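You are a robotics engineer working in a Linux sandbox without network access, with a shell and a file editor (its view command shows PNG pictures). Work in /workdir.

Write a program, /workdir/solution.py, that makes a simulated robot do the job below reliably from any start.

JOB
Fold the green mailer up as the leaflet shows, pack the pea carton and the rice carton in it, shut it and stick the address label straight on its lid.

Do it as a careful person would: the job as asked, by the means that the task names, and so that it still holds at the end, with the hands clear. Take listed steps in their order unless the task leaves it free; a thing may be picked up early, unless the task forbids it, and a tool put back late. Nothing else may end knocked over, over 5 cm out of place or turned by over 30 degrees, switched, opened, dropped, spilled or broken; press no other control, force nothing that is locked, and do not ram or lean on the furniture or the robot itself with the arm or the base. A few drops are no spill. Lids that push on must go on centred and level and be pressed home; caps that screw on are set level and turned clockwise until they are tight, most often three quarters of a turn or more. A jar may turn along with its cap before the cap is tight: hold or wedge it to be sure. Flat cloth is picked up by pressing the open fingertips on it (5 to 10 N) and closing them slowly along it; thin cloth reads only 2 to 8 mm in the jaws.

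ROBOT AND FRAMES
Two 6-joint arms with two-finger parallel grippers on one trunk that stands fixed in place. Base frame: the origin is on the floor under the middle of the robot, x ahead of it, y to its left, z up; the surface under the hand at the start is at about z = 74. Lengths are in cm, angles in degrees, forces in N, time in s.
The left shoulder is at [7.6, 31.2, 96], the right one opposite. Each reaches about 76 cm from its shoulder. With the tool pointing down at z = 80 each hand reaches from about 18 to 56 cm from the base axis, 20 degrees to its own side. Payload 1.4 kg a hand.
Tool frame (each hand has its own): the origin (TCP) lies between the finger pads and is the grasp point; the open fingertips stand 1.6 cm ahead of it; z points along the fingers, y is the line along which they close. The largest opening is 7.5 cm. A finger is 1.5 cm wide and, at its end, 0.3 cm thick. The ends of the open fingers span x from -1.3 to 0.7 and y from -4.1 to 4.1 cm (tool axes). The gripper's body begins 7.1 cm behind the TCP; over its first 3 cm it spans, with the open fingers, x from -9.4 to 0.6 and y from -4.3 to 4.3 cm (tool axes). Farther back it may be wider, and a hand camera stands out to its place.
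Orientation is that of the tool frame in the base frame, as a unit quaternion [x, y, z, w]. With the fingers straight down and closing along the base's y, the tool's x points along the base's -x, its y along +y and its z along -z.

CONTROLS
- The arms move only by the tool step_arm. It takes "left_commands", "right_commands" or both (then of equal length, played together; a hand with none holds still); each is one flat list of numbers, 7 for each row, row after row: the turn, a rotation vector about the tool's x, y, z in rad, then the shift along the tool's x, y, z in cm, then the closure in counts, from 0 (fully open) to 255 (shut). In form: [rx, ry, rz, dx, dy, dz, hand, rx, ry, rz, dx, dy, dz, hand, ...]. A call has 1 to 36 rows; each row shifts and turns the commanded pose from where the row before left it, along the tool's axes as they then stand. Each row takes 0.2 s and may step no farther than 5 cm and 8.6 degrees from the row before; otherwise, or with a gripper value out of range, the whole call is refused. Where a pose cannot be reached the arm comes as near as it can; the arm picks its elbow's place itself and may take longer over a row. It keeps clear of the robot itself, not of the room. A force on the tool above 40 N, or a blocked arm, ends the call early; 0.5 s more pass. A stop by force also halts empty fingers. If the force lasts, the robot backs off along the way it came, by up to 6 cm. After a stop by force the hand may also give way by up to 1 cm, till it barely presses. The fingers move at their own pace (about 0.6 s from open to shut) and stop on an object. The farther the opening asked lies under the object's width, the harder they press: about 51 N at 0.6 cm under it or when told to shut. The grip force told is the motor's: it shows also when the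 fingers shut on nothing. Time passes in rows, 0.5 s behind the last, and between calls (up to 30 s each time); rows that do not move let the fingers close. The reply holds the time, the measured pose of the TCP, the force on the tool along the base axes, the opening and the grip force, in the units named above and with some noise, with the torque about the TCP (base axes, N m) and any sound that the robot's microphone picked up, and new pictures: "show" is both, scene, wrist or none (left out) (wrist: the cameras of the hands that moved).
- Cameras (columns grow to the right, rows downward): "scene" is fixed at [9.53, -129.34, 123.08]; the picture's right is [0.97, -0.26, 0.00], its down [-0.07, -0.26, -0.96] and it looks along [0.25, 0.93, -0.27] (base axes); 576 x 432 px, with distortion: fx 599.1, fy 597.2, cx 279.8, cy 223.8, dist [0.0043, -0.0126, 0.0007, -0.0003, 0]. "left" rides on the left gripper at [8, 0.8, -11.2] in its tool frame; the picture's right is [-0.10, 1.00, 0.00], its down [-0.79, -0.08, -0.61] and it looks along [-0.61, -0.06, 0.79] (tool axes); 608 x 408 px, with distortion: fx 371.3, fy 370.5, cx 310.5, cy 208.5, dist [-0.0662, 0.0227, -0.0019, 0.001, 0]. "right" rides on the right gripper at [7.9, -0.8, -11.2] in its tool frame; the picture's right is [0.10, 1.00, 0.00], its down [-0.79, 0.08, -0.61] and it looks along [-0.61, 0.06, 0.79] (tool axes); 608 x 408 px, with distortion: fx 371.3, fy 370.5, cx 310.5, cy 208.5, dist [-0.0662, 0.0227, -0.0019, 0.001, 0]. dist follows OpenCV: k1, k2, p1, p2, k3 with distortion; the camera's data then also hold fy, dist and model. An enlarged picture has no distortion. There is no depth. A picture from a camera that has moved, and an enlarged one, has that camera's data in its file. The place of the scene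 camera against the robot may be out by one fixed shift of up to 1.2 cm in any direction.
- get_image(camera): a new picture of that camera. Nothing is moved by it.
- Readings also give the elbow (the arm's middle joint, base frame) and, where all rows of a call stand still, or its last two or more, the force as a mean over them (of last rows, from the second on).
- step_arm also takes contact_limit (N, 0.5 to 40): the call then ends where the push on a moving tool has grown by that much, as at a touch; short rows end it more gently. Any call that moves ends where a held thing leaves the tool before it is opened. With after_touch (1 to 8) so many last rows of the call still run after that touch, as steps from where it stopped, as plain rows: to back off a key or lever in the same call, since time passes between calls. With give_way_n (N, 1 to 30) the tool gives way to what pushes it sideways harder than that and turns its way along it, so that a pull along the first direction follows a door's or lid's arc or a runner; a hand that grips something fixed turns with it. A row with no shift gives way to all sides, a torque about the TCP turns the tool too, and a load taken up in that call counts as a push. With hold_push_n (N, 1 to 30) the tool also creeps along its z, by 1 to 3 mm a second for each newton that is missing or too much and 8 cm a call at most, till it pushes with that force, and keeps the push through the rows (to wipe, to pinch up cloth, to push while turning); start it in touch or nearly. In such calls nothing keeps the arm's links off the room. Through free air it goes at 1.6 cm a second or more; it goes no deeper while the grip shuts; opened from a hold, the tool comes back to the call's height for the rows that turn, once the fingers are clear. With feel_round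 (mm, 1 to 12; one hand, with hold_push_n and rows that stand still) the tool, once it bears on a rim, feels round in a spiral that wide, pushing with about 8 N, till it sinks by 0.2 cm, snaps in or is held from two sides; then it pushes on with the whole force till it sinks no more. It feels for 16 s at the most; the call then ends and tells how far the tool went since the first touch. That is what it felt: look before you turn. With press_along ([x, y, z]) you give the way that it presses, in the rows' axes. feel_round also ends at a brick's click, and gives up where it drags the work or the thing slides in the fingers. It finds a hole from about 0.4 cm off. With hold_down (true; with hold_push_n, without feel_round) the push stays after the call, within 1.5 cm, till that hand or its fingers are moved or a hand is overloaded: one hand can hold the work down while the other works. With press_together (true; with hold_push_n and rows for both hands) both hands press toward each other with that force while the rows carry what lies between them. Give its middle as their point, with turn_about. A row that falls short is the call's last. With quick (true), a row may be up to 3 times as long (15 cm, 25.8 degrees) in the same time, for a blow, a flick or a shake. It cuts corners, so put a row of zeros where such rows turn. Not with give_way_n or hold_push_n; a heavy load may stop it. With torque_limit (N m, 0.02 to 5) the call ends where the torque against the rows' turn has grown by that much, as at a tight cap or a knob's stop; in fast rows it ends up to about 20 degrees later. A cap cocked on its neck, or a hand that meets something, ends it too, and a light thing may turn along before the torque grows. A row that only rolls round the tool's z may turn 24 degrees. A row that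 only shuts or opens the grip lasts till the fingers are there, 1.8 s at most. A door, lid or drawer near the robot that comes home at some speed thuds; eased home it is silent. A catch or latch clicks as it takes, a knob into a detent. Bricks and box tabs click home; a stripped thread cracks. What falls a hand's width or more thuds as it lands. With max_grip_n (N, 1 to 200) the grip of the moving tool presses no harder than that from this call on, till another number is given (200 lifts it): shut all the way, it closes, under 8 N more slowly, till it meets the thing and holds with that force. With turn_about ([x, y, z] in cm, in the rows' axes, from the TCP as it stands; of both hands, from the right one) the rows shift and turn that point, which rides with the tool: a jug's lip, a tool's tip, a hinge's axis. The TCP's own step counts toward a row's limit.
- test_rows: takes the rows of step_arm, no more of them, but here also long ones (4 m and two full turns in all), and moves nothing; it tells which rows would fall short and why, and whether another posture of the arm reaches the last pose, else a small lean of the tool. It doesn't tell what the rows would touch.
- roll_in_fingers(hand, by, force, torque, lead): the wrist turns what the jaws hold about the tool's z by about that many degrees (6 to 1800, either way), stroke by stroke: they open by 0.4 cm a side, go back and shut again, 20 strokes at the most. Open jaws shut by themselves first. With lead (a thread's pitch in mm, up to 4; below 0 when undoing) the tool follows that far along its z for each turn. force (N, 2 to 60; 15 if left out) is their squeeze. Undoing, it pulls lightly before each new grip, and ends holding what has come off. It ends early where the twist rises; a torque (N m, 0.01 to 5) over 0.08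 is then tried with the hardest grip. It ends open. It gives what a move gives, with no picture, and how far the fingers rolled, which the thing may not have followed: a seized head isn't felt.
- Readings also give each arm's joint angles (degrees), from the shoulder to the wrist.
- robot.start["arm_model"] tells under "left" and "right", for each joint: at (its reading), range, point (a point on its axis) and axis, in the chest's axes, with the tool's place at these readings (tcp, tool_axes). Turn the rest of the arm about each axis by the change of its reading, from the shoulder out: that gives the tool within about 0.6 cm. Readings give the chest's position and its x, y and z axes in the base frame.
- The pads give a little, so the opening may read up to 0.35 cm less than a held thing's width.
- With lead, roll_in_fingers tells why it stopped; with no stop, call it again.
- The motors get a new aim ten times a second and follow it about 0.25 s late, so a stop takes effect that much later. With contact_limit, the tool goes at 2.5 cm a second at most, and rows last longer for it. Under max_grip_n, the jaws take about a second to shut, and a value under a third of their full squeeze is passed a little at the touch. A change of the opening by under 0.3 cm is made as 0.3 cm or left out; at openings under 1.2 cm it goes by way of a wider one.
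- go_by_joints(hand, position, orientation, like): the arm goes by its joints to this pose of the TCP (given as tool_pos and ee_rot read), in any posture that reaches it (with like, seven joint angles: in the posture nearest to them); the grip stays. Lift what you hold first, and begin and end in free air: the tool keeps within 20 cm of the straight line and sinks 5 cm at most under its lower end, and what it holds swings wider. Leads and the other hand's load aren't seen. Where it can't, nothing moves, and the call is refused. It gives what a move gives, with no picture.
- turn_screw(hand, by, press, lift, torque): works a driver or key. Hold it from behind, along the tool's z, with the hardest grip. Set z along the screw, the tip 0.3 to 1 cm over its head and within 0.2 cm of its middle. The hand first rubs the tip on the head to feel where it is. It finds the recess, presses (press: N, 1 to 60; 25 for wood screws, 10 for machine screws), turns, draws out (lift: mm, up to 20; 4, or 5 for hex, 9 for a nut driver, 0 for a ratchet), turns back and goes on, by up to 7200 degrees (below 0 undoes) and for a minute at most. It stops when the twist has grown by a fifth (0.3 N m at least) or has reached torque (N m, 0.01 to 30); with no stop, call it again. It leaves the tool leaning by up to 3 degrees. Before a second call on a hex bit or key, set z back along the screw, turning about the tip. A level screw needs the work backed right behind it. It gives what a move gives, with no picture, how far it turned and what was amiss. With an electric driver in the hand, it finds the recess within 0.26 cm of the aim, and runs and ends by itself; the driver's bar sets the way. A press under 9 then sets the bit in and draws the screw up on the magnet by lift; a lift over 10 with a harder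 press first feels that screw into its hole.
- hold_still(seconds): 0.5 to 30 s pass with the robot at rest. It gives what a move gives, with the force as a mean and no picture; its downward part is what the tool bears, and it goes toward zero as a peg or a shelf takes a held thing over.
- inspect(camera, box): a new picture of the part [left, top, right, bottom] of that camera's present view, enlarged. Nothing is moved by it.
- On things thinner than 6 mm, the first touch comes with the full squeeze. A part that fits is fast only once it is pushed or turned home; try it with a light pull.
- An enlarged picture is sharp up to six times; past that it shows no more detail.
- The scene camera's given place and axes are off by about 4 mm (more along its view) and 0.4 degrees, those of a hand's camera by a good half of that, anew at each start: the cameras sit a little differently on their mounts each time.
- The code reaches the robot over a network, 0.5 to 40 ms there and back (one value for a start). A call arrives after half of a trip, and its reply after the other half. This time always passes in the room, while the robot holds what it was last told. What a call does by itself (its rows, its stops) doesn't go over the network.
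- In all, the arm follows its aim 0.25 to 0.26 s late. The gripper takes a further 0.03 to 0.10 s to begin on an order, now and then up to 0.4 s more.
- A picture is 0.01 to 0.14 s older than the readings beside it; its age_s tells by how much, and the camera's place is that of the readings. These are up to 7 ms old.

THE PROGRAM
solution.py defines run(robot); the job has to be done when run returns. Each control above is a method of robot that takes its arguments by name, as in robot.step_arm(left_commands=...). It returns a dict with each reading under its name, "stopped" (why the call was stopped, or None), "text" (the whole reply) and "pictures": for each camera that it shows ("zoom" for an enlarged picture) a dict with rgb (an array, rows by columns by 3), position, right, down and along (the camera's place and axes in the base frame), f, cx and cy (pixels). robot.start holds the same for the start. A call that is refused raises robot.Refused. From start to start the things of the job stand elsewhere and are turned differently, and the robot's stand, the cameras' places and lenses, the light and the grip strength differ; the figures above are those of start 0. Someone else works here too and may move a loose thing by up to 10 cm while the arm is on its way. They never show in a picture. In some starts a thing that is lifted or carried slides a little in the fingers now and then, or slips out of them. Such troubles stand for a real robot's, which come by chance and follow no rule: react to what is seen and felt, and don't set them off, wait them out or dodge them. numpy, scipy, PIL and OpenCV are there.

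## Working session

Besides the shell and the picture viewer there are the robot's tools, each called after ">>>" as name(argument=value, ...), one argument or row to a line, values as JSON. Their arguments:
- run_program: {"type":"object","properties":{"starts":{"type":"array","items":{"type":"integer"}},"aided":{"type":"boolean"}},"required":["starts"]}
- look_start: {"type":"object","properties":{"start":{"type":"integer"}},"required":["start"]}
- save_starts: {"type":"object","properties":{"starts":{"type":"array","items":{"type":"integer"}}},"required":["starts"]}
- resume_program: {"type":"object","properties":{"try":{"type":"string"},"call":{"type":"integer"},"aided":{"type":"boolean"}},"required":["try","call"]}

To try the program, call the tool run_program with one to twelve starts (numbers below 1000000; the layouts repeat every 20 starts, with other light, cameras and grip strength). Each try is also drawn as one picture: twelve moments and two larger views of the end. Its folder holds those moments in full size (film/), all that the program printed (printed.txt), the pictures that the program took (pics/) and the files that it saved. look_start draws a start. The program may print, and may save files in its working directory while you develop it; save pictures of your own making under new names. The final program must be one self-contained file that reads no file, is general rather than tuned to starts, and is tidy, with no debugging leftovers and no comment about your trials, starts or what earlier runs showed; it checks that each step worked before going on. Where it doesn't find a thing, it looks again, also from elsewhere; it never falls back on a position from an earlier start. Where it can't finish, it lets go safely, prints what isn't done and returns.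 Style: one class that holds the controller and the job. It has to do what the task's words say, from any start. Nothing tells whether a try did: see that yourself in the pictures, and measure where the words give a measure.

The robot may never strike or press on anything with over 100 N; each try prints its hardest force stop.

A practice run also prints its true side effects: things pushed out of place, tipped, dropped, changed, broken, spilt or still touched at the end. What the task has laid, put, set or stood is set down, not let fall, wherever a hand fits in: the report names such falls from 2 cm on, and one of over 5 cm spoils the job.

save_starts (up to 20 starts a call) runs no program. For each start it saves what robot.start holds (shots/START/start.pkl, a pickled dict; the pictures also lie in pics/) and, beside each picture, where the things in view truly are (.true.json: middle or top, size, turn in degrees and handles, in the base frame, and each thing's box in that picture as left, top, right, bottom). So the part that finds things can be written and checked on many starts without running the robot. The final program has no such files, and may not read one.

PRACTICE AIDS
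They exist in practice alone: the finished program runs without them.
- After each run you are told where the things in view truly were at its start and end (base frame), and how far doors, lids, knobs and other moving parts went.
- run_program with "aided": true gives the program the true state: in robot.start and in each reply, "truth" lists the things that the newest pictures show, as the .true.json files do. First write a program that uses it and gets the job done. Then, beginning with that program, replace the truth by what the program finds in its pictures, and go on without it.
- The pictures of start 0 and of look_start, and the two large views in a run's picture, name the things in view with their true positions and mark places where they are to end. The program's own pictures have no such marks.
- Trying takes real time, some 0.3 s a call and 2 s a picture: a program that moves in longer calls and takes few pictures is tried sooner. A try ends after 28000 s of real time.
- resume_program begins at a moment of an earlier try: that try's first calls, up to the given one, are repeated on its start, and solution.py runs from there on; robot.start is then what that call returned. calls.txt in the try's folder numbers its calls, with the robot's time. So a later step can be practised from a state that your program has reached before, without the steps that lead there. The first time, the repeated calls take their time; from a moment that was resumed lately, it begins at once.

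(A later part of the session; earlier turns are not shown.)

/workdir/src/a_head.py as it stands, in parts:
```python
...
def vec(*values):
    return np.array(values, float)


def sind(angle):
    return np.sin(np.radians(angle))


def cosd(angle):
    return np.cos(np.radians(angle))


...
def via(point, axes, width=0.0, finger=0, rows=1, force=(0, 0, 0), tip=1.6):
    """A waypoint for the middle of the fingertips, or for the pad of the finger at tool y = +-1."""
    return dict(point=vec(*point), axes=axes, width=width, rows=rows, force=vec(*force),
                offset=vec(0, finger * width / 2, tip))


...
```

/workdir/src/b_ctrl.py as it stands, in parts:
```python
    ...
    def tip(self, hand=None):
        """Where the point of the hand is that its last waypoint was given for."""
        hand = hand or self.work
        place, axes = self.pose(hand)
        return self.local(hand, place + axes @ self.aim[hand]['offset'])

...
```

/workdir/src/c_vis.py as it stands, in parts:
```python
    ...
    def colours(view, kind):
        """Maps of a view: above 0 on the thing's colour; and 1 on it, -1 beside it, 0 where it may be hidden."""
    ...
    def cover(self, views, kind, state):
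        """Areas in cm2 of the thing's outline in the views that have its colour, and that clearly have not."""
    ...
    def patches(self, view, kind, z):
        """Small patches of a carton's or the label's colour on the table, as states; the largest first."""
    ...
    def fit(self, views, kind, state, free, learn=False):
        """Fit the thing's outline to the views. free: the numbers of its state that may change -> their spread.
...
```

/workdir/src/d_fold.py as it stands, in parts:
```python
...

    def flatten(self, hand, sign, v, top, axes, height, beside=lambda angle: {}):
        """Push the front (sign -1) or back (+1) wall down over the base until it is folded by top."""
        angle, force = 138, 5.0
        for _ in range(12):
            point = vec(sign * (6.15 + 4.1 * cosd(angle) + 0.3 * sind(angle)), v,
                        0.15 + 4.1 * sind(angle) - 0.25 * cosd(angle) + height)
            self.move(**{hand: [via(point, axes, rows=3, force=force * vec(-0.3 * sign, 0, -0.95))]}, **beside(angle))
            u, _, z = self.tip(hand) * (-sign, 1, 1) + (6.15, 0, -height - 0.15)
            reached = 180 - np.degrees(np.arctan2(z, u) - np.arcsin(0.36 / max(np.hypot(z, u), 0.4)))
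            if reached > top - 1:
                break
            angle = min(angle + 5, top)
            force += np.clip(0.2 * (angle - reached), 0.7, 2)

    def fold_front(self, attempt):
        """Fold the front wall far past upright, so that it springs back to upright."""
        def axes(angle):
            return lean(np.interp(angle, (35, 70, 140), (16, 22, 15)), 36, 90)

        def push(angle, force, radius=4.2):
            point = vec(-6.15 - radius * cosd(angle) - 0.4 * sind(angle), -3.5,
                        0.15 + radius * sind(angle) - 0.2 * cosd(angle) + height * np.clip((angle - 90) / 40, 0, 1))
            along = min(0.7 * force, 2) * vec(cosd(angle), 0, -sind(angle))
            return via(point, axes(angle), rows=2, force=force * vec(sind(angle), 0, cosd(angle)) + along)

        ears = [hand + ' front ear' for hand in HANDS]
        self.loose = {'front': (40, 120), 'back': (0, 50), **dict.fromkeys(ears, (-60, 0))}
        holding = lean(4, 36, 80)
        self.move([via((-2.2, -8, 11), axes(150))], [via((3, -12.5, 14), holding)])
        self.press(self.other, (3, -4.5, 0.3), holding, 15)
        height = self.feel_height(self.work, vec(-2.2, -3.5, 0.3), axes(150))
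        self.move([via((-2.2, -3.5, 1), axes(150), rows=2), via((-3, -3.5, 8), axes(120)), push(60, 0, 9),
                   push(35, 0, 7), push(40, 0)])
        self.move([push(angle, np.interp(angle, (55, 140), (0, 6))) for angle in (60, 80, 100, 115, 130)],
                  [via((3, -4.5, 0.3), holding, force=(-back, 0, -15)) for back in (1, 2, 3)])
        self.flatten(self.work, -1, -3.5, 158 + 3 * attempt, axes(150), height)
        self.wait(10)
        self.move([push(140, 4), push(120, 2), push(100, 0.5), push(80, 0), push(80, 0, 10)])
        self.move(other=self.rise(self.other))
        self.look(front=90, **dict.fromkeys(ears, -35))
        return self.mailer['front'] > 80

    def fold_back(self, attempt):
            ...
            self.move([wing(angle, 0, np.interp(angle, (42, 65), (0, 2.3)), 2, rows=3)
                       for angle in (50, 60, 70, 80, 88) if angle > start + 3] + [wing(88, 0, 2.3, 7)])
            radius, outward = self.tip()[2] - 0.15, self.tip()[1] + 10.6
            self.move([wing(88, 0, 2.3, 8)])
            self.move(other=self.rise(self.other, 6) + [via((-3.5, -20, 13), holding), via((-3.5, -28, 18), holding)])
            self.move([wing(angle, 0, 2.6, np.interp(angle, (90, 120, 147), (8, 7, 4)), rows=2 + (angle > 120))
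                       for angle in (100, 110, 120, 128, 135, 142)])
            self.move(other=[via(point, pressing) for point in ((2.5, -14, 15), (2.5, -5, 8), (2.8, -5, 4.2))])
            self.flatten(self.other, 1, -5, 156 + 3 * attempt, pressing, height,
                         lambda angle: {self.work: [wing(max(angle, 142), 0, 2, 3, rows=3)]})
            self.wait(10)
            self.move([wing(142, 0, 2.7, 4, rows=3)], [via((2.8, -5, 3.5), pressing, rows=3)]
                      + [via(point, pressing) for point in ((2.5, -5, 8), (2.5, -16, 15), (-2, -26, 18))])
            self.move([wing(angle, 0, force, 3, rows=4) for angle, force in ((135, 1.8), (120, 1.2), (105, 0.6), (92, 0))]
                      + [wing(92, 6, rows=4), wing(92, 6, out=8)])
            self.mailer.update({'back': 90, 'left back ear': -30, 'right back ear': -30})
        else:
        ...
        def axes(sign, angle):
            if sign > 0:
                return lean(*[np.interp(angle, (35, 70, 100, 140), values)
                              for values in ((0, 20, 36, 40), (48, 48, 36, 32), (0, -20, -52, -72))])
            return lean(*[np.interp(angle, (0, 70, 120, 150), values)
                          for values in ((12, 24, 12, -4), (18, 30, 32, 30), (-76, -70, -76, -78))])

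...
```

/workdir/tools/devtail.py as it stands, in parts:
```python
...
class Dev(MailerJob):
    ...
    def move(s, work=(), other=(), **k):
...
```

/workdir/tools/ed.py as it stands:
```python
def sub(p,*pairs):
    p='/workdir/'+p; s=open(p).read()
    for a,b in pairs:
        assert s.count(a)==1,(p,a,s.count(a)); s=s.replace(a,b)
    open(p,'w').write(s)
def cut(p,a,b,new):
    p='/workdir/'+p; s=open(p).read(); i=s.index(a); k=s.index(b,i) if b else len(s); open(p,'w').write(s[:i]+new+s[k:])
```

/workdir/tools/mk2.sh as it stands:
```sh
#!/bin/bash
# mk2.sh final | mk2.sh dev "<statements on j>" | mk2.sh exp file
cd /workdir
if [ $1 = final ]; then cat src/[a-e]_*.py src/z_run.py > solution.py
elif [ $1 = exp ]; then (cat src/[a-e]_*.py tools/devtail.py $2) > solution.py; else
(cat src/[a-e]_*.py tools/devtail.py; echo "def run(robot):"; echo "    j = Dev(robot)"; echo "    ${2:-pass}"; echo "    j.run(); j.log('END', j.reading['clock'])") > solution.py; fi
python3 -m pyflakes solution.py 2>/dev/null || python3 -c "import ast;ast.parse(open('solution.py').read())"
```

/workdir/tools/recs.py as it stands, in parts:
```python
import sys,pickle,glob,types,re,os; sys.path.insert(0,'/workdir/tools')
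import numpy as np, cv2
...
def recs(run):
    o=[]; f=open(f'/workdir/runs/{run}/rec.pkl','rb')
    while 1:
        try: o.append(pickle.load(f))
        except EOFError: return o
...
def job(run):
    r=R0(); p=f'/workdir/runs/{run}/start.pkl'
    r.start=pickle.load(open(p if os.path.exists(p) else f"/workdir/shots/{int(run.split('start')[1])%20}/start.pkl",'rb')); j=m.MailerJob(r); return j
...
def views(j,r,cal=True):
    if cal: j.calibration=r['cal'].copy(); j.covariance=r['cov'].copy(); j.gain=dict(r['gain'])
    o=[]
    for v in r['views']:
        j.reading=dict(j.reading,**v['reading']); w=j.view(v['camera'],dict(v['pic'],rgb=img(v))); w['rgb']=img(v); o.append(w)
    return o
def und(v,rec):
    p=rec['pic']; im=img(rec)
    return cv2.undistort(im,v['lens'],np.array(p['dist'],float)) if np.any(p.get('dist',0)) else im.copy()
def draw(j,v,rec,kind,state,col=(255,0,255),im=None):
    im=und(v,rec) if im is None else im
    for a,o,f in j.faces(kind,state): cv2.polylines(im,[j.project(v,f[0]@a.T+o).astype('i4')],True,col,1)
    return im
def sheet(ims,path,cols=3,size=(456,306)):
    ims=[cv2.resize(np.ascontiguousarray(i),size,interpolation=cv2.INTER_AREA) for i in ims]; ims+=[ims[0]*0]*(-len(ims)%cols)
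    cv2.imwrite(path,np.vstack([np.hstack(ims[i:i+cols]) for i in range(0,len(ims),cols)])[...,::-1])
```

>>> run_program(
  starts=[100,113,114,102],
  aided=true,
)

```text
start 100: the program ran to its end; ended at 176 s after 105 calls; force stops 0; side effects: none; picture: runs/071_start100/film.png
truly, at the start (base frame, cm): green mailer middle [42.0, -0.3, 74.1], turned -75.0 degrees; pea carton middle [38.1, 30.7, 76.3], turned -78.0 degrees; green mailer inside top [42.4, -0.2, 74.3], turned -75.0 degrees; rice carton middle [49.0, 32.3, 76.3], turned -85.0 degrees; address label middle [36.8, -44.4, 82.4], turned -67.0 degrees; green mailer right front ear middle [36.9, -14.8, 74.1], turned to -0.0 degrees (shut 90.0, open 0.0); green mailer front wall middle [33.5, -2.6, 74.1], turned to 0.0 degrees (shut 90.0, open 0.0); green mailer left front ear middle [30.3, 9.7, 74.1], turned to -0.0 degrees (shut 90.0, open 0.0); green mailer left inner wall middle [37.0, 18.0, 74.1], turned to 0.0 degrees (shut 90.0, open 0.0); green mailer left wall top middle [37.8, 15.2, 74.1], turned to 0.0 degrees (shut 90.0, open 0.0); green mailer left outer wall middle [38.6, 12.3, 74.1], turned to 0.0 degrees (shut 90.0, open 0.0); green mailer right outer wall middle [45.4, -12.8, 74.1], turned to 0.0 degrees (shut 90.0, open 0.0); green mailer right wall top middle [46.2, -15.7, 74.1], turned to 0.0 degrees (shut 90.0, open 0.0); green mailer right inner wall middle [46.9, -18.5, 74.1], turned to 0.0 degrees (shut 90.0, open 0.0); green mailer left back ear middle [47.0, 14.3, 74.1], turned to 0.0 degrees (shut 90.0, open 0.0); parcel goods board middle [43.6, 31.5, 75.9], turned -81.0 degrees
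truly, at the end (base frame, cm): green mailer middle [41.2, -1.5, 74.1], turned -96.0 degrees; pea carton middle [38.1, 30.7, 76.3], turned -78.0 degrees; green mailer inside top [41.6, -1.5, 74.3], turned -96.0 degrees; rice carton middle [49.0, 32.3, 76.3], turned -85.0 degrees; address label middle [36.8, -44.4, 82.4], turned -67.0 degrees; green mailer left front ear middle [35.0, 11.9, 76.3], turned to 0.0 degrees (shut 90.0, open 0.0); green mailer right front ear middle [32.4, -13.3, 76.3], turned to 0.0 degrees (shut 90.0, open 0.0); green mailer right inner wall middle [39.2, -20.3, 74.2], turned to 0.2 degrees (shut 90.0, open 0.0); green mailer left inner wall middle [43.1, 17.3, 74.2], turned to 0.2 degrees (shut 90.0, open 0.0); green mailer left wall top middle [42.8, 14.4, 74.2], turned to -0.2 degrees (shut 90.0, open 0.0); green mailer right wall top middle [39.5, -17.4, 74.2], turned to -0.2 degrees (shut 90.0, open 0.0); green mailer left outer wall middle [42.5, 11.5, 74.2], turned to 0.1 degrees (shut 90.0, open 0.0); green mailer right outer wall middle [39.8, -14.4, 74.2], turned to 0.3 degrees (shut 90.0, open 0.0); green mailer left back ear middle [50.7, 10.3, 75.6], turned to 0.1 degrees (shut 90.0, open 0.0); green mailer right back ear middle [48.1, -15.0, 75.6], turned to 0.2 degrees (shut 90.0, open 0.0); green mailer left lid wing middle [57.9, 8.0, 80.6], turned to 0.1 degrees (shut 90.0, open 0.0)
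truly, parts that move: green mailer right front ear turns from 90 (shut) to 0 (open) degrees: -0 at the start, -0 to 0.1 on the way, 0 at the end; green mailer front wall turns from 90 (shut) to 0 (open) degrees: 0 at the start, 0 to 102.7 on the way, 57.3 at the end; green mailer left front ear turns from 90 (shut) to 0 (open) degrees: -0 at the start, -0 to -0 on the way, 0 at the end; green mailer left inner wall turns from 90 (shut) to 0 (open) degrees: 0 at the start, 0 to 0.3 on the way, 0.2 at the end; green mailer left wall top turns from 90 (shut) to 0 (open) degrees: 0 at the start, -0.2 to 0 on the way, -0.2 at the end; green mailer left outer wall turns from 90 (shut) to 0 (open) degrees: 0 at the start, 0 to 0.3 on the way, 0.1 at the end; green mailer right outer wall turns from 90 (shut) to 0 (open) degrees: 0 at the start, 0 to 0.9 on the way, 0.3 at the end; green mailer right wall top turns from 90 (shut) to 0 (open) degrees: 0 at the start, -0.2 to 0 on the way, -0.2 at the end
FAILED fold_front 0 86
FAILED fold_front 1 103
Not finished: the front wall does not stand (the step failed each time); the steps after that are not done.

start 113: the program ran to its end; ended at 189 s after 118 calls; force stops 0; side effects: none; picture: runs/071_start113/film.png
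truly, at the start (base frame, cm): green mailer middle [43.7, -0.7, 74.1], turned -87.0 degrees; pea carton middle [46.2, 50.0, 76.3], turned 139.0 degrees; green mailer inside top [44.1, -0.7, 74.3], turned -87.0 degrees; rice carton middle [38.6, 42.1, 76.3], turned 132.0 degrees; address label middle [36.0, -38.4, 82.4], turned -79.0 degrees; green mailer right front ear middle [35.6, -13.8, 74.1], turned to -0.0 degrees (shut 90.0, open 0.0); green mailer front wall middle [34.9, -1.1, 74.1], turned to 0.0 degrees (shut 90.0, open 0.0); green mailer left front ear middle [34.4, 11.6, 74.1], turned to -0.0 degrees (shut 90.0, open 0.0); green mailer left inner wall middle [42.8, 18.2, 74.1], turned to 0.0 degrees (shut 90.0, open 0.0); green mailer right outer wall middle [44.3, -13.7, 74.1], turned to 0.0 degrees (shut 90.0, open 0.0); green mailer left wall top middle [42.9, 15.3, 74.1], turned to 0.0 degrees (shut 90.0, open 0.0); green mailer right wall top middle [44.4, -16.7, 74.1], turned to 0.0 degrees (shut 90.0, open 0.0); green mailer left outer wall middle [43.1, 12.3, 74.1], turned to 0.0 degrees (shut 90.0, open 0.0); green mailer right inner wall middle [44.5, -19.6, 74.1], turned to 0.0 degrees (shut 90.0, open 0.0); green mailer right back ear middle [52.9, -13.0, 74.1], turned to 0.0 degrees (shut 90.0, open 0.0); green mailer left back ear middle [51.8, 12.4, 74.1], turned to 0.0 degrees (shut 90.0, open 0.0)
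truly, at the end (base frame, cm): green mailer middle [41.2, 1.2, 74.2], turned -97.0 degrees; pea carton middle [46.2, 50.0, 76.3], turned 139.0 degrees; green mailer inside top [41.6, 1.1, 74.3], turned -97.0 degrees; rice carton middle [38.6, 42.1, 76.3], turned 132.0 degrees; address label middle [36.0, -38.4, 82.4], turned -79.0 degrees; green mailer left front ear middle [35.4, 14.7, 76.3], turned to 0.0 degrees (shut 90.0, open 0.0); green mailer right front ear middle [32.1, -10.5, 76.3], turned to 0.0 degrees (shut 90.0, open 0.0); green mailer right inner wall middle [38.8, -17.6, 74.2], turned to 0.2 degrees (shut 90.0, open 0.0); green mailer left inner wall middle [43.6, 19.9, 74.2], turned to 0.2 degrees (shut 90.0, open 0.0); green mailer left wall top middle [43.3, 17.0, 74.2], turned to -0.2 degrees (shut 90.0, open 0.0); green mailer right wall top middle [39.2, -14.7, 74.2], turned to -0.2 degrees (shut 90.0, open 0.0); green mailer left outer wall middle [42.9, 14.0, 74.2], turned to 0.1 degrees (shut 90.0, open 0.0); green mailer right outer wall middle [39.5, -11.7, 74.2], turned to 0.4 degrees (shut 90.0, open 0.0); green mailer left back ear middle [51.0, 12.7, 75.6], turned to 0.1 degrees (shut 90.0, open 0.0); green mailer right back ear middle [47.7, -12.5, 75.6], turned to 0.2 degrees (shut 90.0, open 0.0); green mailer left lid wing middle [58.1, 10.2, 80.6], turned to 0.1 degrees (shut 90.0, open 0.0)
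truly, parts that move: green mailer right front ear turns from 90 (shut) to 0 (open) degrees: -0 at the start, -0 to -0 on the way, 0 at the end; green mailer front wall turns from 90 (shut) to 0 (open) degrees: 0 at the start, 0 to 102.1 on the way, 56.9 at the end; green mailer left front ear turns from 90 (shut) to 0 (open) degrees: -0 at the start, -0 to -0 on the way, 0 at the end; green mailer left inner wall turns from 90 (shut) to 0 (open) degrees: 0 at the start, 0 to 0.3 on the way, 0.2 at the end; green mailer right outer wall turns from 90 (shut) to 0 (open) degrees: 0 at the start, 0 to 0.5 on the way, 0.4 at the end; green mailer left wall top turns from 90 (shut) to 0 (open) degrees: 0 at the start, -0.3 to 0 on the way, -0.2 at the end; green mailer right wall top turns from 90 (shut) to 0 (open) degrees: 0 at the start, -0.2 to 0 on the way, -0.2 at the end; green mailer left outer wall turns from 90 (shut) to 0 (open) degrees: 0 at the start, 0 to 0.3 on the way, 0.1 at the end
FAILED place_blank 0 49
FAILED fold_front 0 99
FAILED fold_front 1 116
Not finished: the front wall does not stand (the step failed each time); the steps after that are not done.

start 114: the program ran to its end; ended at 199 s after 124 calls; force stops 0; side effects: none; picture: runs/071_start114/film.png
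truly, at the start (base frame, cm): green mailer middle [36.1, 15.1, 74.1], turned -122.0 degrees; pea carton middle [40.0, 56.7, 76.3], turned 157.0 degrees; green mailer inside top [36.4, 14.9, 74.3], turned -122.0 degrees; rice carton middle [35.1, 46.8, 76.3], turned 150.0 degrees; address label middle [31.7, -35.3, 82.4], turned -71.0 degrees; label feeder middle [35.2, -34.1, 78.6], turned -71.0 degrees; parcel label board middle [39.8, -32.5, 75.9], turned -71.0 degrees; green mailer left front ear middle [35.4, 30.5, 74.1], turned to -0.0 degrees (shut 90.0, open 0.0); green mailer front wall middle [28.6, 19.8, 74.1], turned to 0.0 degrees (shut 90.0, open 0.0); green mailer left outer wall middle [42.9, 26.2, 74.1], turned to 0.0 degrees (shut 90.0, open 0.0); green mailer left wall top middle [44.5, 28.7, 74.1], turned to 0.0 degrees (shut 90.0, open 0.0); green mailer left inner wall middle [46.1, 31.2, 74.1], turned to 0.0 degrees (shut 90.0, open 0.0); green mailer right front ear middle [22.0, 9.0, 74.1], turned to -0.0 degrees (shut 90.0, open 0.0); parcel goods board middle [37.5, 51.7, 75.9], turned 154.0 degrees; green mailer left back ear middle [50.1, 21.3, 74.1], turned to 0.0 degrees (shut 90.0, open 0.0); green mailer right outer wall middle [29.2, 4.1, 74.1], turned to 0.0 degrees (shut 90.0, open 0.0)
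truly, at the end (base frame, cm): green mailer middle [39.4, 0.8, 74.2], turned -98.0 degrees; pea carton middle [40.0, 56.7, 76.3], turned 157.0 degrees; green mailer inside top [39.8, 0.7, 74.3], turned -98.0 degrees; rice carton middle [35.1, 46.8, 76.3], turned 150.0 degrees; address label middle [31.7, -35.3, 82.4], turned -71.0 degrees; green mailer right front ear middle [30.2, -10.8, 76.2], turned to 0.0 degrees (shut 90.0, open 0.0); green mailer left front ear middle [33.6, 14.4, 76.3], turned to 0.0 degrees (shut 90.0, open 0.0); green mailer right inner wall middle [36.8, -18.0, 74.2], turned to 0.2 degrees (shut 90.0, open 0.0); green mailer left inner wall middle [41.9, 19.5, 74.2], turned to 0.2 degrees (shut 90.0, open 0.0); green mailer right wall top middle [37.2, -15.1, 74.2], turned to -0.2 degrees (shut 90.0, open 0.0); green mailer left wall top middle [41.5, 16.6, 74.2], turned to -0.2 degrees (shut 90.0, open 0.0); green mailer right outer wall middle [37.6, -12.1, 74.2], turned to 0.2 degrees (shut 90.0, open 0.0); green mailer left outer wall middle [41.1, 13.7, 74.2], turned to 0.1 degrees (shut 90.0, open 0.0); label feeder middle [35.2, -34.1, 78.6], turned -71.0 degrees; green mailer right back ear middle [45.8, -12.9, 75.6], turned to 0.1 degrees (shut 90.0, open 0.0); green mailer left back ear middle [49.3, 12.3, 75.6], turned to 0.0 degrees (shut 90.0, open 0.0)
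truly, parts that move: green mailer left front ear turns from 90 (shut) to 0 (open) degrees: -0 at the start, -0 to -0 on the way, 0 at the end; green mailer front wall turns from 90 (shut) to 0 (open) degrees: 0 at the start, 0 to 101.8 on the way, 56.2 at the end; green mailer left outer wall turns from 90 (shut) to 0 (open) degrees: 0 at the start, 0 to 0.2 on the way, 0.1 at the end; green mailer left wall top turns from 90 (shut) to 0 (open) degrees: 0 at the start, -0.2 to 0 on the way, -0.2 at the end; green mailer left inner wall turns from 90 (shut) to 0 (open) degrees: 0 at the start, 0 to 0.3 on the way, 0.2 at the end; green mailer right front ear turns from 90 (shut) to 0 (open) degrees: -0 at the start, -0 to -0 on the way, 0 at the end; green mailer left back ear turns from 90 (shut) to 0 (open) degrees: 0 at the start, 0 to 0.1 on the way, 0 at the end; green mailer right outer wall turns from 90 (shut) to 0 (open) degrees: 0 at the start, 0 to 0.4 on the way, 0.2 at the end
FAILED place_blank 0 59
FAILED fold_front 0 105
FAILED fold_front 1 122
Not finished: the front wall does not stand (the step failed each time); the steps after that are not done.

start 102: the program ran to its end; ended at 189 s after 121 calls; force stops 0; side effects: none; picture: runs/071_start102/film.png
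truly, at the start (base frame, cm): green mailer middle [48.4, -8.8, 74.1], turned -129.0 degrees; pea carton middle [51.5, 21.0, 76.3], turned -82.0 degrees; green mailer inside top [48.7, -9.1, 74.3], turned -129.0 degrees; rice carton middle [62.4, 22.0, 76.3], turned -89.0 degrees; address label middle [46.7, -54.3, 82.4], turned -76.0 degrees; green mailer right front ear middle [33.6, -13.2, 74.1], turned to -0.0 degrees (shut 90.0, open 0.0); green mailer right wall top middle [38.2, -21.2, 74.1], turned to 0.0 degrees (shut 90.0, open 0.0); green mailer right inner wall middle [36.4, -23.5, 74.1], turned to 0.0 degrees (shut 90.0, open 0.0); green mailer right outer wall middle [40.1, -18.9, 74.1], turned to 0.0 degrees (shut 90.0, open 0.0); green mailer front wall middle [41.6, -3.3, 74.1], turned to 0.0 degrees (shut 90.0, open 0.0); green mailer right back ear middle [47.0, -24.2, 74.1], turned to 0.0 degrees (shut 90.0, open 0.0); green mailer back wall middle [55.2, -14.4, 74.1], turned to -0.0 degrees (shut 90.0, open 0.0); green mailer right lid wing middle [55.0, -28.6, 74.1], turned to 0.0 degrees (shut 90.0, open 0.0); green mailer left front ear middle [49.7, 6.5, 74.1], turned to -0.0 degrees (shut 90.0, open 0.0); green mailer left outer wall middle [56.6, 1.2, 74.1], turned to 0.0 degrees (shut 90.0, open 0.0); green mailer lid middle [61.9, -19.9, 74.1], turned to 0.0 degrees (shut 90.0, open 0.0)
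truly, at the end (base frame, cm): green mailer middle [45.9, -10.6, 74.1], turned -99.0 degrees; pea carton middle [51.5, 21.0, 76.3], turned -82.0 degrees; green mailer inside top [46.3, -10.6, 74.3], turned -99.0 degrees; rice carton middle [62.4, 22.0, 76.3], turned -89.0 degrees; address label middle [46.7, -54.3, 82.4], turned -76.0 degrees; green mailer left front ear middle [40.6, 3.2, 76.3], turned to 0.1 degrees (shut 90.0, open 0.0); green mailer right front ear middle [36.5, -21.9, 76.3], turned to 0.0 degrees (shut 90.0, open 0.0); green mailer left inner wall middle [49.0, 8.1, 74.2], turned to 0.2 degrees (shut 90.0, open 0.0); green mailer left wall top middle [48.5, 5.2, 74.2], turned to -0.2 degrees (shut 90.0, open 0.0); green mailer right inner wall middle [42.9, -29.2, 74.2], turned to 0.1 degrees (shut 90.0, open 0.0); green mailer left outer wall middle [48.1, 2.3, 74.2], turned to 0.1 degrees (shut 90.0, open 0.0); green mailer right wall top middle [43.4, -26.4, 74.2], turned to -0.1 degrees (shut 90.0, open 0.0); green mailer right outer wall middle [43.8, -23.4, 74.2], turned to 0.2 degrees (shut 90.0, open 0.0); green mailer left back ear middle [56.1, 0.6, 75.6], turned to 0.2 degrees (shut 90.0, open 0.0); green mailer right back ear middle [52.0, -24.4, 75.6], turned to 0.1 degrees (shut 90.0, open 0.0); green mailer front wall middle [38.5, -9.4, 76.4], turned to 58.6 degrees (shut 90.0, open 0.0)
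truly, parts that move: green mailer right front ear turns from 90 (shut) to 0 (open) degrees: -0 at the start, -0 to -0 on the way, 0 at the end; green mailer right wall top turns from 90 (shut) to 0 (open) degrees: 0 at the start, -0.3 to 0 on the way, -0.1 at the end; green mailer right inner wall turns from 90 (shut) to 0 (open) degrees: 0 at the start, 0 to 0.3 on the way, 0.1 at the end; green mailer right outer wall turns from 90 (shut) to 0 (open) degrees: 0 at the start, -0.1 to 0.2 on the way, 0.2 at the end; green mailer front wall turns from 90 (shut) to 0 (open) degrees: 0 at the start, -0.1 to 103.9 on the way, 58.6 at the end; green mailer right back ear turns from 90 (shut) to 0 (open) degrees: 0 at the start, 0 to 0.1 on the way, 0.1 at the end; green mailer back wall turns from 90 (shut) to 0 (open) degrees: -0 at the start, -0 to 73.4 on the way, 34.2 at the end; green mailer right lid wing turns from 90 (shut) to 0 (open) degrees: 0 at the start, 0 to 0.5 on the way, 0.4 at the end
FAILED place_blank 0 57
FAILED fold_front 0 102
FAILED fold_front 1 119
Not finished: the front wall does not stand (the step failed each time); the steps after that are not done.
```

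```bash
cd /workdir; for s in 100 113; do echo == $s; grep -v "drag \|look_down\|survey" runs/071_start$s/log.txt | cut -c1-200 | head -70; done
```

```text
== 100
[6] LOOK True err -0.19 -0.11 -0.2 b=0 || true  | 42.0 -0.3 15
[10] LOOK True err -0.05 0.09 -0.2 b=0 || true  | 42.0 -0.3 15
[14] LOOK True err -0.15 0.02 -0.2 b=0 || true  | 42.0 -0.3 15
[18] LOOK True err -0.11 -0.06 -0.1 b=0 || true  | 42.0 -0.3 15
[22] LOOK True err -0.01 -0.05 -0.1 b=0 || true  | 42.0 -0.3 15
[26] LOOK True err -0.07 -0.09 -0.0 b=0 || true  | 42.0 -0.3 15
[28] EDGE 24.375
[30] THING pea None [38.1, 30.7, 76.3]
[32] THING pea None [38.1, 30.7, 76.3]
[32] THING pea None [38.1, 30.7, 76.3]
[32] THING pea err [-0.    0.04 -0.05] -0.4 true [38.1, 30.7, 76.3] -78.0 0 {}
[34] THING rice err [-0.19 -0.02  0.03] -1.0 true [49.0, 32.3, 76.3] -85.0 0 {}
[36] THING label err [-0.23 -0.2   0.05] -0.1 true [36.8, -44.4, 82.4] -67.0 0 {}
[36] CAL [ 0.43 -0.09  0.45 -1.58  1.77  0.94  0.04  0.13 -0.02 -0.08  0.06 -0.04 -0.02  0.07 -0.04 -0.16 -0.23 -0.22 -4.25 -0.46 -0.51 -0.26 -0.02 -0.   -0.1  -0.15 -0.    0.   -0.06 -0.01  0.43 -0.0
 -0.03  0.15 -0.  ] 
 sd [0.34 0.51 0.62 0.69 0.16 0.45 0.09 0.09 0.13 0.14 0.14 0.24 0.14 0.12 0.11 0.34 0.53 0.64 0.72 0.17 0.44 0.09 0.09 0.12 0.14 0.14 0.24 0.13 0.12 0.11 0.36 0.18 0.13 0.05 0.04 0.2 ]
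[36] STEP 0 place_blank 0 t 33.7 real 40
[37]   park.both L[ -3.  -19.   19.2] d[0.  0.  0.2] F[1 2 0] w7.50 a0 R[ -3.1 -18.9  19. ] d[-0.1  0.1  0. ] F[2 0 1] w7.50 a0
[40] LOOK True err -0.05 -0.04 0.0 b=0 || true  | 42.0 -0.3 15
[49]   park.both L[ -2.9 -19.1  19. ] d[ 0.1 -0.1  0. ] F[ 1 -2 -1] w7.50 a0 R[ -2.8 -19.   19.1] d[0.2 0.  0.1] F[ 0  0 -1] w7.50 a0
[52] LOOK True err -0.01 -0.09 0.1 b=0 || true  | 39.7 -2.6 2
[52] DONE place_blank  | 39.7 -2.6 2
[52] STEP 1 raise_front 0 t 51.5 real 62
[53]   raise_front L[-12.8  -5.5   2.6] d[0.2 0.2 0.1] F[-1 -4  2] w7.19 a1 R[10.3 -4.4  7.1] d[-0.   0.1  0.1] F[-4 -2  0] w0.00 a0
[54]   raise_front.press R[10.2 -4.5  2.4] d[-0.1  0.   0.1] F[-1  0  2] w0.00 a0
[55]   raise_front.press R[10.1 -4.7  0.5] d[-0.2 -0.2  0.2] F[-1 -1 19] w0.00 a1
[56]   lift_front_edge L[-11.1  -5.4   0.2] d[0.4 0.3 0.2] F[-7 -3  1] w6.94 a1
[57]   lift_front_edge L[-10.4  -5.7   4.4] d[0.5 0.  0.2] F[-7 -3  0] w6.94 a1
[58]   lift_front_edge L[-8.1 -5.8  9.6] d[ 0.5 -0.1  0.1] F[-9 -6  0] w6.94 a1
[59]   lift_front_edge L[-12.9  -5.6   4. ] d[-0.   0.1 -0.1] F[ 5  4 -1] w6.88 a0
[60]   raise_front L[-0.8 -6.  13.6] d[0.5 0.5 0.7] F[-7 -2  0] w5.92 a2
[61]   raise_front L[ 3.  -6.3 14.6] d[0.9 0.2 0.3] F[-7  0 -2] w0.25 a3
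[63]   raise_front L[-2.6 -6.1 12. ] d[0.8 0.4 0.4] F[ 7  5 -4] w0.25 a2
[64]   raise_front R[ -3.7 -24.9  17. ] d[0.3 0.1 0. ] F[3 0 0] w7.50 a0
[65]   raise_front L[ -8.1 -12.1   8.4] d[0.2 0.  0.2] F[ 3  2 -2] w4.03 a0
[66]   park.both L[ -3.  -19.   19.1] d[-0.   0.   0.1] F[-4 -3 -2] w7.50 a0 R[ -2.9 -18.9  19. ] d[ 0.1  0.1 -0. ] F[-3 -2 -2] w7.50 a0
[69] LOOK True err -0.05 -0.04 -0.2 bw=35 fw=53 b=0 || true  | 40.3 -1.9 0
[69] DONE raise_front  | 40.3 -1.9 0
[69] STEP 2 fold_front 0 t 99.5 real 118
[70]   fold_front L[-2.3 -8.  10.9] d[-0.1 -0.  -0.1] F[-3 -1  2] w0.00 a0 R[  3.2 -12.5  14. ] d[ 0.2 -0.  -0. ] F[-6 -1 -1] w0.00 a0
[71]   fold_front.press R[ 2.9 -4.5  2.4] d[-0.1 -0.   0.1] F[1 0 1] w0.00 a0
[72]   fold_front.press R[ 2.9 -4.7  0.5] d[-0.1 -0.2  0.2] F[-1 -2 20] w0.00 a1
[73]   feel_height.press L[-2.2 -3.5  2.3] d[ 0. -0. -0.] F[ 0 -1  2] w0.00 a0
[74]   feel_height.press L[-2.3 -3.7  0.5] d[-0.1 -0.2  0.2] F[ 0 -2 16] w0.00 a0
[75]   fold_front L[-9.6 -3.4  2.7] d[0.1 0.1 0. ] F[-4 -2  3] w0.00 a0
[76]   fold_front L[-5.9 -4.3  2.3] d[-2.1 -0.8 -1.4] F[-7 -1  5] w0.00 a5 R[ 2.8 -4.7  0.5] d[-0.2 -0.2  0.2] F[ 1 -1 14] w0.00 a1
[77]   flatten L[-5.9 -4.4  1.7] d[-2.6 -0.9 -1.6] F[-7  0  5] w0.00 a6
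[78]   flatten L[-5.9 -4.6  1.1] d[-2.9 -1.1 -1.9] F[-7  0  5] w0.00 a7
[79]   flatten L[-5.8 -5.1  0.4] d[-3.  -1.6 -2.4] F[-6  0  6] w0.00 a8
[81]   fold_front L[-8.2 -3.4 10.3] d[0.1 0.1 0.3] F[ 1  0 -3] w0.00 a1
[82]   fold_front R[ 2.9 -4.6 12.9] d[0.  0.1 0.2] F[ 4  1 -2] w0.00 a1
[83]   park.both L[ -2.9 -19.2  18.8] d[ 0.1 -0.2 -0.2] F[-6 -2 -3] w7.50 a0 R[ -3.  -18.8  19. ] d[0.  0.2 0. ] F[4 3 0] w7.50 a0
[86] LOOK True err 0.04 -0.08 0.3 fw=57 bw=35 lfe=-0 rfe=-0 b=0 || true  | 40.8 -1.6 -4
[86] FAILED fold_front  | 40.8 -1.6 -4
[86] STEP 2 fold_front 1 t 136.3 real 160
[87]   fold_front L[-2.2 -8.  11. ] d[-0.  0. -0.] F[-2 -2  2] w0.00 a0 R[  3.  -12.5  14. ] d[ 0.  0. -0.] F[-1  0  0] w0.00 a0
[88]   fold_front.press R[ 2.8 -4.5  2.4] d[-0.2  0.   0.1] F[-3 -2  3] w0.00 a0
[89]   fold_front.press R[ 2.8 -4.7  0.5] d[-0.2 -0.2  0.2] F[-2 -1 20] w0.00 a1
[90]   feel_height.press L[-2.3 -3.5  2.3] d[-0.1 -0.   0. ] F[ 1 -1  2] w0.00 a0
[91]   feel_height.press L[-2.3 -3.6  0.5] d[-0.1 -0.1  0.2] F[-1 -3 14] w0.00 a1
[92]   fold_front L[-9.6 -3.4  2.8] d[0.1 0.1 0.1] F[-3 -1  2] w0.00 a0
[93]   fold_front L[-6.  -4.2  2.2] d[-2.2 -0.7 -1.5] F[-8 -1  4] w0.00 a6 R[ 2.7 -4.7  0.5] d[-0.3 -0.2  0.2] F[ 2 -2 14] w0.00 a1
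[94]   flatten L[-6.1 -4.2  1.6] d[-2.8 -0.7 -1.6] F[-6  0  2] w0.00 a6
[95]   flatten L[-6.1 -4.5  1.1] d[-3.  -1.  -1.9] F[-5  1  4] w0.00 a7
[96]   flatten L[-6.1 -4.9  0.4] d[-3.3 -1.4 -2.3] F[-7  1  6] w0.00 a8
[98]   fold_front L[-8.2 -3.4 10.2] d[0.1 0.1 0.2] F[ 1  0 -2] w0.00 a1
[99]   fold_front R[ 2.8 -4.6 12.9] d[0.  0.  0.2] F[ 1  0 -1] w0.00 a0
[100]   park.both L[ -2.9 -19.   19.2] d[ 0.1 -0.   0.2] F[-6 -2 -3] w7.50 a0 R[ -3.2 -19.   18.9] d[-0.2  0.  -0.1] F[-1  0  0] w7.50 a0
[103] LOOK True err 0.01 -0.01 -0.1 fw=57 bw=34 lfe=-0 rfe=0 b=0 || true  | 41.2 -1.5 -6
[103] FAILED fold_front  | 41.2 -1.5 -6
== 113
[6] LOOK True err -0.10 0.05 -0.6 b=0 || true  | 43.7 -0.7 3
[10] LOOK True err 0.03 0.22 -0.5 b=0 || true  | 43.7 -0.7 3
[14] LOOK True err -0.12 0.14 -0.5 b=0 || true  | 43.7 -0.7 3
[18] LOOK True err -0.06 -0.05 -0.5 b=0 || true  | 43.7 -0.7 3
[22] LOOK True err -0.02 -0.10 -0.4 b=0 || true  | 43.7 -0.7 3
[26] LOOK True err -0.04 -0.07 -0.4 b=0 || true  | 43.7 -0.7 3
[28] EDGE 24.5
[30] THING pea err [ 0.01  0.66 -0.05] 0.2 true [46.2, 50.0, 76.3] 139.0 0 {}
[32] THING rice err [-0.15  0.58  0.  ] 1.2 true [38.6, 42.1, 76.3] 132.0 0 {}
[34] THING label None [36.0, -38.4, 82.4]
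[36] THING label None [36.0, -38.4, 82.4]
[36] THING label None [36.0, -38.4, 82.4]
[36] THING label None [36.0, -38.4, 82.4]
[36] THING label err [-0.09 -0.05  0.05] 0.2 true [36.0, -38.4, 82.4] -79.0 0 {}
[36] CAL [ 0.15 -0.22  0.3  -0.59  0.68 -1.04  0.19  0.12 -0.18 -0.19  0.   -0.01 -0.01  0.08  0.02 -0.06 -0.3   0.13 -1.09 -0.53 -4.45 -0.27 -0.32  0.07 -0.01 -0.22  0.07  0.02 -0.06 -0.08 -0.33 -0.4
 -0.4  -0.06  0.11] 
 sd [0.34 0.52 0.63 0.69 0.17 0.45 0.1  0.09 0.12 0.14 0.14 0.24 0.14 0.12 0.11 0.35 0.52 0.64 0.71 0.17 0.44 0.09 0.1  0.12 0.14 0.14 0.24 0.13 0.12 0.11 0.43 0.2  0.17 0.06 0.05 0.19]
[36] STEP 0 place_blank 0 t 34.1 real 39
[37]   park.both L[ -2.9 -18.8  18.9] d[ 0.1  0.2 -0.1] F[5 2 1] w7.49 a0 R[ -3. -19.  19.] d[-0.  0. -0.] F[ 3 -1  0] w7.49 a0
[40] LOOK True err -0.03 -0.05 -0.4 b=0 || true  | 43.7 -0.7 3
[46]   park.both L[ -2.9 -18.9  19. ] d[0.1 0.1 0. ] F[3 0 0] w7.49 a0 R[ -2.9 -19.   19. ] d[ 0.1  0.  -0. ] F[5 1 1] w7.49 a0
[49] LOOK True err -0.04 -0.06 0.4 b=0 || true  | 40.6 -0.2 1
[49] FAILED place_blank  | 40.6 -0.2 1
[49] STEP 0 place_blank 1 t 50.2 real 56
[50]   park.both L[ -2.9 -18.9  19. ] d[0.1 0.1 0. ] F[-6 -3 -4] w7.49 a0 R[ -2.8 -19.1  18.9] d[ 0.2 -0.1 -0.1] F[-1  1  0] w7.49 a0
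[53] LOOK True err -0.01 -0.09 0.4 b=0 || true  | 40.6 -0.2 1
[62]   park.both L[ -3.1 -19.1  18.9] d[-0.1 -0.1 -0.1] F[6 1 1] w7.49 a0 R[ -2.9 -19.1  19. ] d[ 0.1 -0.1  0. ] F[ 3  1 -1] w7.49 a0
[65] LOOK True err 0.02 -0.13 0.0 b=0 || true  | 39.2 0.1 2
[65] DONE place_blank  | 39.2 0.1 2
[65] STEP 1 raise_front 0 t 65.3 real 74
[66]   raise_front L[-12.8  -5.5   2.5] d[ 0.2  0.2 -0. ] F[-3 -6  2] w6.91 a0 R[10.  -4.4  7. ] d[-0.3  0.1 -0. ] F[-7 -4  1] w0.00 a1
[67]   raise_front.press R[10.3 -4.3  2.3] d[-0.   0.2  0. ] F[4 1 1] w0.00 a0
[68]   raise_front.press R[10.3 -4.7  0.3] d[-0.  -0.2  0. ] F[ 1  0 19] w0.00 a1
[69]   lift_front_edge L[-11.1  -5.6   0.1] d[0.3 0.1 0.1] F[-8 -4  1] w6.94 a1
[70]   lift_front_edge L[-10.5  -5.8   4.3] d[ 0.4 -0.1  0. ] F[-8 -4 -1] w6.96 a1
[71]   lift_front_edge L[-8.2 -5.9  9.6] d[ 0.4 -0.2 -0. ] F[-5  0  2] w6.96 a1
[72]   lift_front_edge L[-12.8  -5.7   4. ] d[ 0.1  0.  -0.1] F[1 1 0] w6.91 a0
[73]   raise_front L[-0.9 -6.  13.5] d[0.4 0.5 0.6] F[-8 -1 -1] w6.05 a2
[74]   raise_front L[ 2.9 -6.2 14.6] d[0.8 0.3 0.3] F[-5  2 -1] w0.24 a3
[76]   raise_front L[-2.7 -6.1 12. ] d[0.7 0.4 0.4] F[ 6  2 -2] w0.24 a2
[77]   raise_front R[ -4.1 -25.   17.1] d[-0.1  0.   0.1] F[3 1 0] w7.49 a1
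[78]   raise_front L[ -8.1 -12.1   8.1] d[ 0.3  0.1 -0.1] F[ 2  2 -1] w3.98 a0
[79]   park.both L[ -3.  -19.1  18.8] d[ 0.  -0.1 -0.2] F[-5 -3 -2] w7.49 a0 R[ -2.9 -19.   19. ] d[ 0.1 -0.  -0. ] F[-1 -2  0] w7.49 a0
[82] LOOK True err 0.04 -0.00 0.2 bw=36 fw=53 b=0 || true  | 40.0 0.6 0
[82] DONE raise_front  | 40.0 0.6 0
[82] STEP 2 fold_front 0 t 112.7 real 132
[83]   fold_front L[-2.1 -7.8 10.7] d[ 0.1  0.2 -0.3] F[3 1 2] w0.00 a0 R[  3.1 -12.5  14.2] d[0.1 0.  0.2] F[-6 -1 -1] w0.00 a0
[84]   fold_front.press R[ 2.9 -4.6  2.5] d[-0.1 -0.1  0.2] F[2 0 1] w0.00 a0
[85]   fold_front.press R[ 2.8 -4.8  0.3] d[-0.2 -0.3  0. ] F[ 1  0 20] w0.00 a1
[86]   feel_height.press L[-2.  -3.5  2.1] d[ 0.2  0.  -0.2] F[-3 -1  3] w0.00 a0
[87]   feel_height.press L[-2.2 -3.7  0.5] d[ 0.  -0.2  0.2] F[-5 -3 17] w0.00 a1
[88]   fold_front L[-9.6 -3.2  2.6] d[ 0.   0.3 -0.1] F[1 1 1] w0.00 a1
[89]   fold_front L[-5.9 -4.3  2.2] d[-2.1 -0.8 -1.6] F[-7 -1  4] w0.00 a5 R[ 2.7 -4.7  0.4] d[-0.3 -0.2  0.1] F[ 1  0 12] w0.00 a1
[90]   flatten L[-5.8 -4.4  1.5] d[-2.5 -0.9 -1.8] F[-8 -1  4] w0.00 a6
[91]   flatten L[-5.8 -4.8  0.9] d[-2.8 -1.3 -2.1] F[-6 -2  4] w0.00 a7
[92]   flatten L[-5.7 -5.   0.6] d[-2.9 -1.5 -2.2] F[-10  -1   8] w0.00 a8
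[94]   fold_front L[-8.  -3.4 10.2] d[0.2 0.1 0.3] F[ 4  2 -2] w0.00 a0
[95]   fold_front R[ 2.9 -4.6 12.9] d[0.1 0.  0.2] F[-1 -1 -2] w0.00 a0
[96]   park.both L[ -2.9 -19.   18.9] d[ 0.1 -0.  -0.1] F[-4 -1 -2] w7.49 a0 R[ -2.9 -19.1  19.1] d[ 0.1 -0.1  0.1] F[4 1 1] w7.49 a0
[99] LOOK True err 0.06 -0.07 0.1 fw=55 bw=35 lfe=-0 rfe=-1 b=0 || true  | 40.7 1.0 -4
[99] FAILED fold_front  | 40.7 1.0 -4
[99] STEP 2 fold_front 1 t 149.6 real 173
[100]   fold_front L[-2.1 -8.  11. ] d[ 0.1 -0.   0. ] F[2 2 1] w0.00 a0 R[  3.  -12.5  14. ] d[-0. -0. -0.] F[1 0 1] w0.00 a0
[101]   fold_front.press R[ 2.8 -4.4  2.5] d[-0.2  0.1  0.2] F[ 0 -1  2] w0.00 a0
[102]   fold_front.press R[ 2.7 -4.7  0.3] d[-0.3 -0.2  0. ] F[-2 -1 20] w0.00 a1
[103]   feel_height.press L[-2.3 -3.5  2.3] d[-0.1 -0.  -0. ] F[1 0 2] w0.00 a0
[104]   feel_height.press L[-2.3 -3.7  0.5] d[-0.1 -0.2  0.2] F[-4 -2 18] w0.00 a1
[105]   fold_front L[-9.5 -3.4  2.6] d[ 0.1  0.1 -0.1] F[-2 -2  2] w0.00 a0
[106]   fold_front L[-6.  -4.3  2.1] d[-2.3 -0.8 -1.6] F[-8  0  6] w0.00 a5 R[ 2.6 -4.6  0.4] d[-0.4 -0.1  0.1] F[ 3 -1 12] w0.00 a1
[107]   flatten L[-6.1 -4.3  1.7] d[-2.7 -0.8 -1.6] F[-8 -1  5] w0.00 a6
```

```bash
cd /workdir/tools; cat > /tmp/e4.py <<'E'
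import sys; sys.path.insert(0,'/workdir/tools')
from ed import *
cut('src/d_fold.py',"    def flatten(","    def fold_front(",'''    def flatten(self, hand, sign, v, angle, top, axes, height, beside=lambda angle: {}):
        """Push the front (sign -1) or back (+1) wall over the base, from angle until it is folded by top."""
        force, before = 5.0, angle - 12
        for _ in range(20):
            point = vec(sign * (6.15 + 4.3 * cosd(angle) + 0.3 * sind(angle)), v,
                        0.15 + 4.3 * sind(angle) - 0.25 * cosd(angle) + height)
            way = np.interp(angle, (90, 130, 145), (85, 125, 162))
            self.move(**{hand: [via(point, axes, rows=3, force=force * vec(-sign * sind(way), 0, cosd(way)))]},
                      **beside(angle))
            u, _, z = self.tip(hand) * (-sign, 1, 1) + (6.15, 0, -height - 0.15)
            reached = 180 - np.degrees(np.arctan2(z, u) - np.arcsin(0.36 / max(np.hypot(z, u), 0.4)))
            if reached > top - 1:
                break
            force = min(force + np.clip(0.3 * (before + 7 - reached), 0, 1.5), 20)
            angle, before = min(reached + 11, top), reached

''')
sub('src/d_fold.py',
("""            along = min(0.7 * force, 2) * vec(cosd(angle), 0, -sind(angle))
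            return via(point, axes(angle), rows=2, force=force * vec(sind(angle), 0, cosd(angle)) + along)
""","""            return via(point, axes(angle), rows=2, force=force * vec(sind(angle), 0, cosd(angle)))
"""),
("""        self.move([push(angle, np.interp(angle, (55, 140), (0, 6))) for angle in (60, 80, 100, 115, 130)],
""","""        self.move([push(60, 0.5), push(75, 2), push(90, 3.5)],
"""),
("self.flatten(self.work, -1, -3.5, 158","self.flatten(self.work, -1, -3.5, 102, 158"),
("self.flatten(self.other, 1, -5, 156","self.flatten(self.other, 1, -5, 145, 156"),
("def push(angle, force, radius=4.2):","def push(angle, force, radius=4.3):"),
)
E
python3 /tmp/e4.py; cd ..; tools/mk2.sh dev "j.TRIES=2"; cd tools; cat > /tmp/v.py <<'E'
import sys; sys.path.insert(0,'/workdir/tools')
from recs import *
ims=[]
for run in sys.argv[1:]:
    j=job(run); j.edge=24; seen=set()
    for r in recs(run):
        if r['what']=='thing' and r['n'] not in seen and r['step']=='survey':
            seen.add(r['n']); v=views(j,r); im=und(v[0],r['views'][0]); k=r['kind']
            e=j.colours(v[0],k)[1]; im[e>0]=(im[e>0]*0.6+np.array([0,0,100])).astype('u1'); t=[]
            for p in j.patches(v[0],k,r['guess']['z']):
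                draw(j,v[0],None,k,p,(255,0,0),im); s,d,a=j.fit(v,k,p,dict(x=3,y=3,yaw=15,z=.1)); draw(j,v[0],None,k,s,(0,255,0),im); t.append((round(p['x']),round(p['y']),a,round(max(d['x'],d['y']),2),j.cover(v,k,s).round()))
            print(run,r['n'],k,t); cv2.putText(im,f"{run[-3:]} {r['n']} {k}",(5,25),0,.8,(255,255,0),2); ims.append(im)
sheet(ims,'/tmp/a.jpg',4,(380,255))
E
python3 /tmp/v.py 071_start100 071_start113 071_start114 071_start102
```

```text
071_start100 30 pea [(57, 65, np.int64(0), np.float64(3.0), array([58., 16.])), (38, 31, np.int64(78), np.float64(0.23), array([66.,  3.]))]
071_start100 32 pea [(41, 65, np.int64(2), np.float64(3.0), array([75.,  2.])), (59, 64, np.int64(9), np.float64(3.0), array([53.,  0.]))]
071_start100 34 rice [(49, 32, np.int64(87), np.float64(0.25), array([55.,  3.]))]
071_start100 36 label [(35, -45, np.int64(35), np.float64(0.24), array([100.,   0.])), (59, -63, np.int64(1), np.float64(2.79), array([30., 38.]))]
071_start113 30 pea [(46, 50, np.int64(78), np.float64(0.27), array([72.,  3.]))]
071_start113 32 rice [(39, 43, np.int64(67), np.float64(0.26), array([56.,  1.]))]
071_start113 34 label [(56, -60, np.int64(10), np.float64(0.42), array([62.,  5.])), (35, -39, np.int64(35), np.float64(0.23), array([84.,  0.]))]
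071_start113 36 label [(61, -63, np.int64(16), np.float64(0.34), array([50.,  2.])), (38, -61, np.int64(16), np.float64(0.31), array([85., 17.])), (38, -69, np.int64(14), np.float64(0.49), array([67., 15.]))]
071_start114 30 pea [(40, 57, np.int64(54), np.float64(0.29), array([91.,  7.]))]
071_start114 32 rice [(35, 47, np.int64(72), np.float64(0.26), array([70.,  1.]))]
071_start114 34 label [(54, -63, np.int64(14), np.float64(0.51), array([53.,  1.])), (30, -36, np.int64(37), np.float64(0.23), array([93.,  0.]))]
071_start114 36 label [(33, -68, np.int64(20), np.float64(0.4), array([69., 15.]))]
071_start102 30 pea [(51, 21, np.int64(67), np.float64(0.26), array([65.,  8.]))]
071_start102 32 rice [(62, 22, np.int64(79), np.float64(0.27), array([53.,  4.]))]
071_start102 34 label [(47, -54, np.int64(22), np.float64(0.28), array([80.,  1.]))]
```

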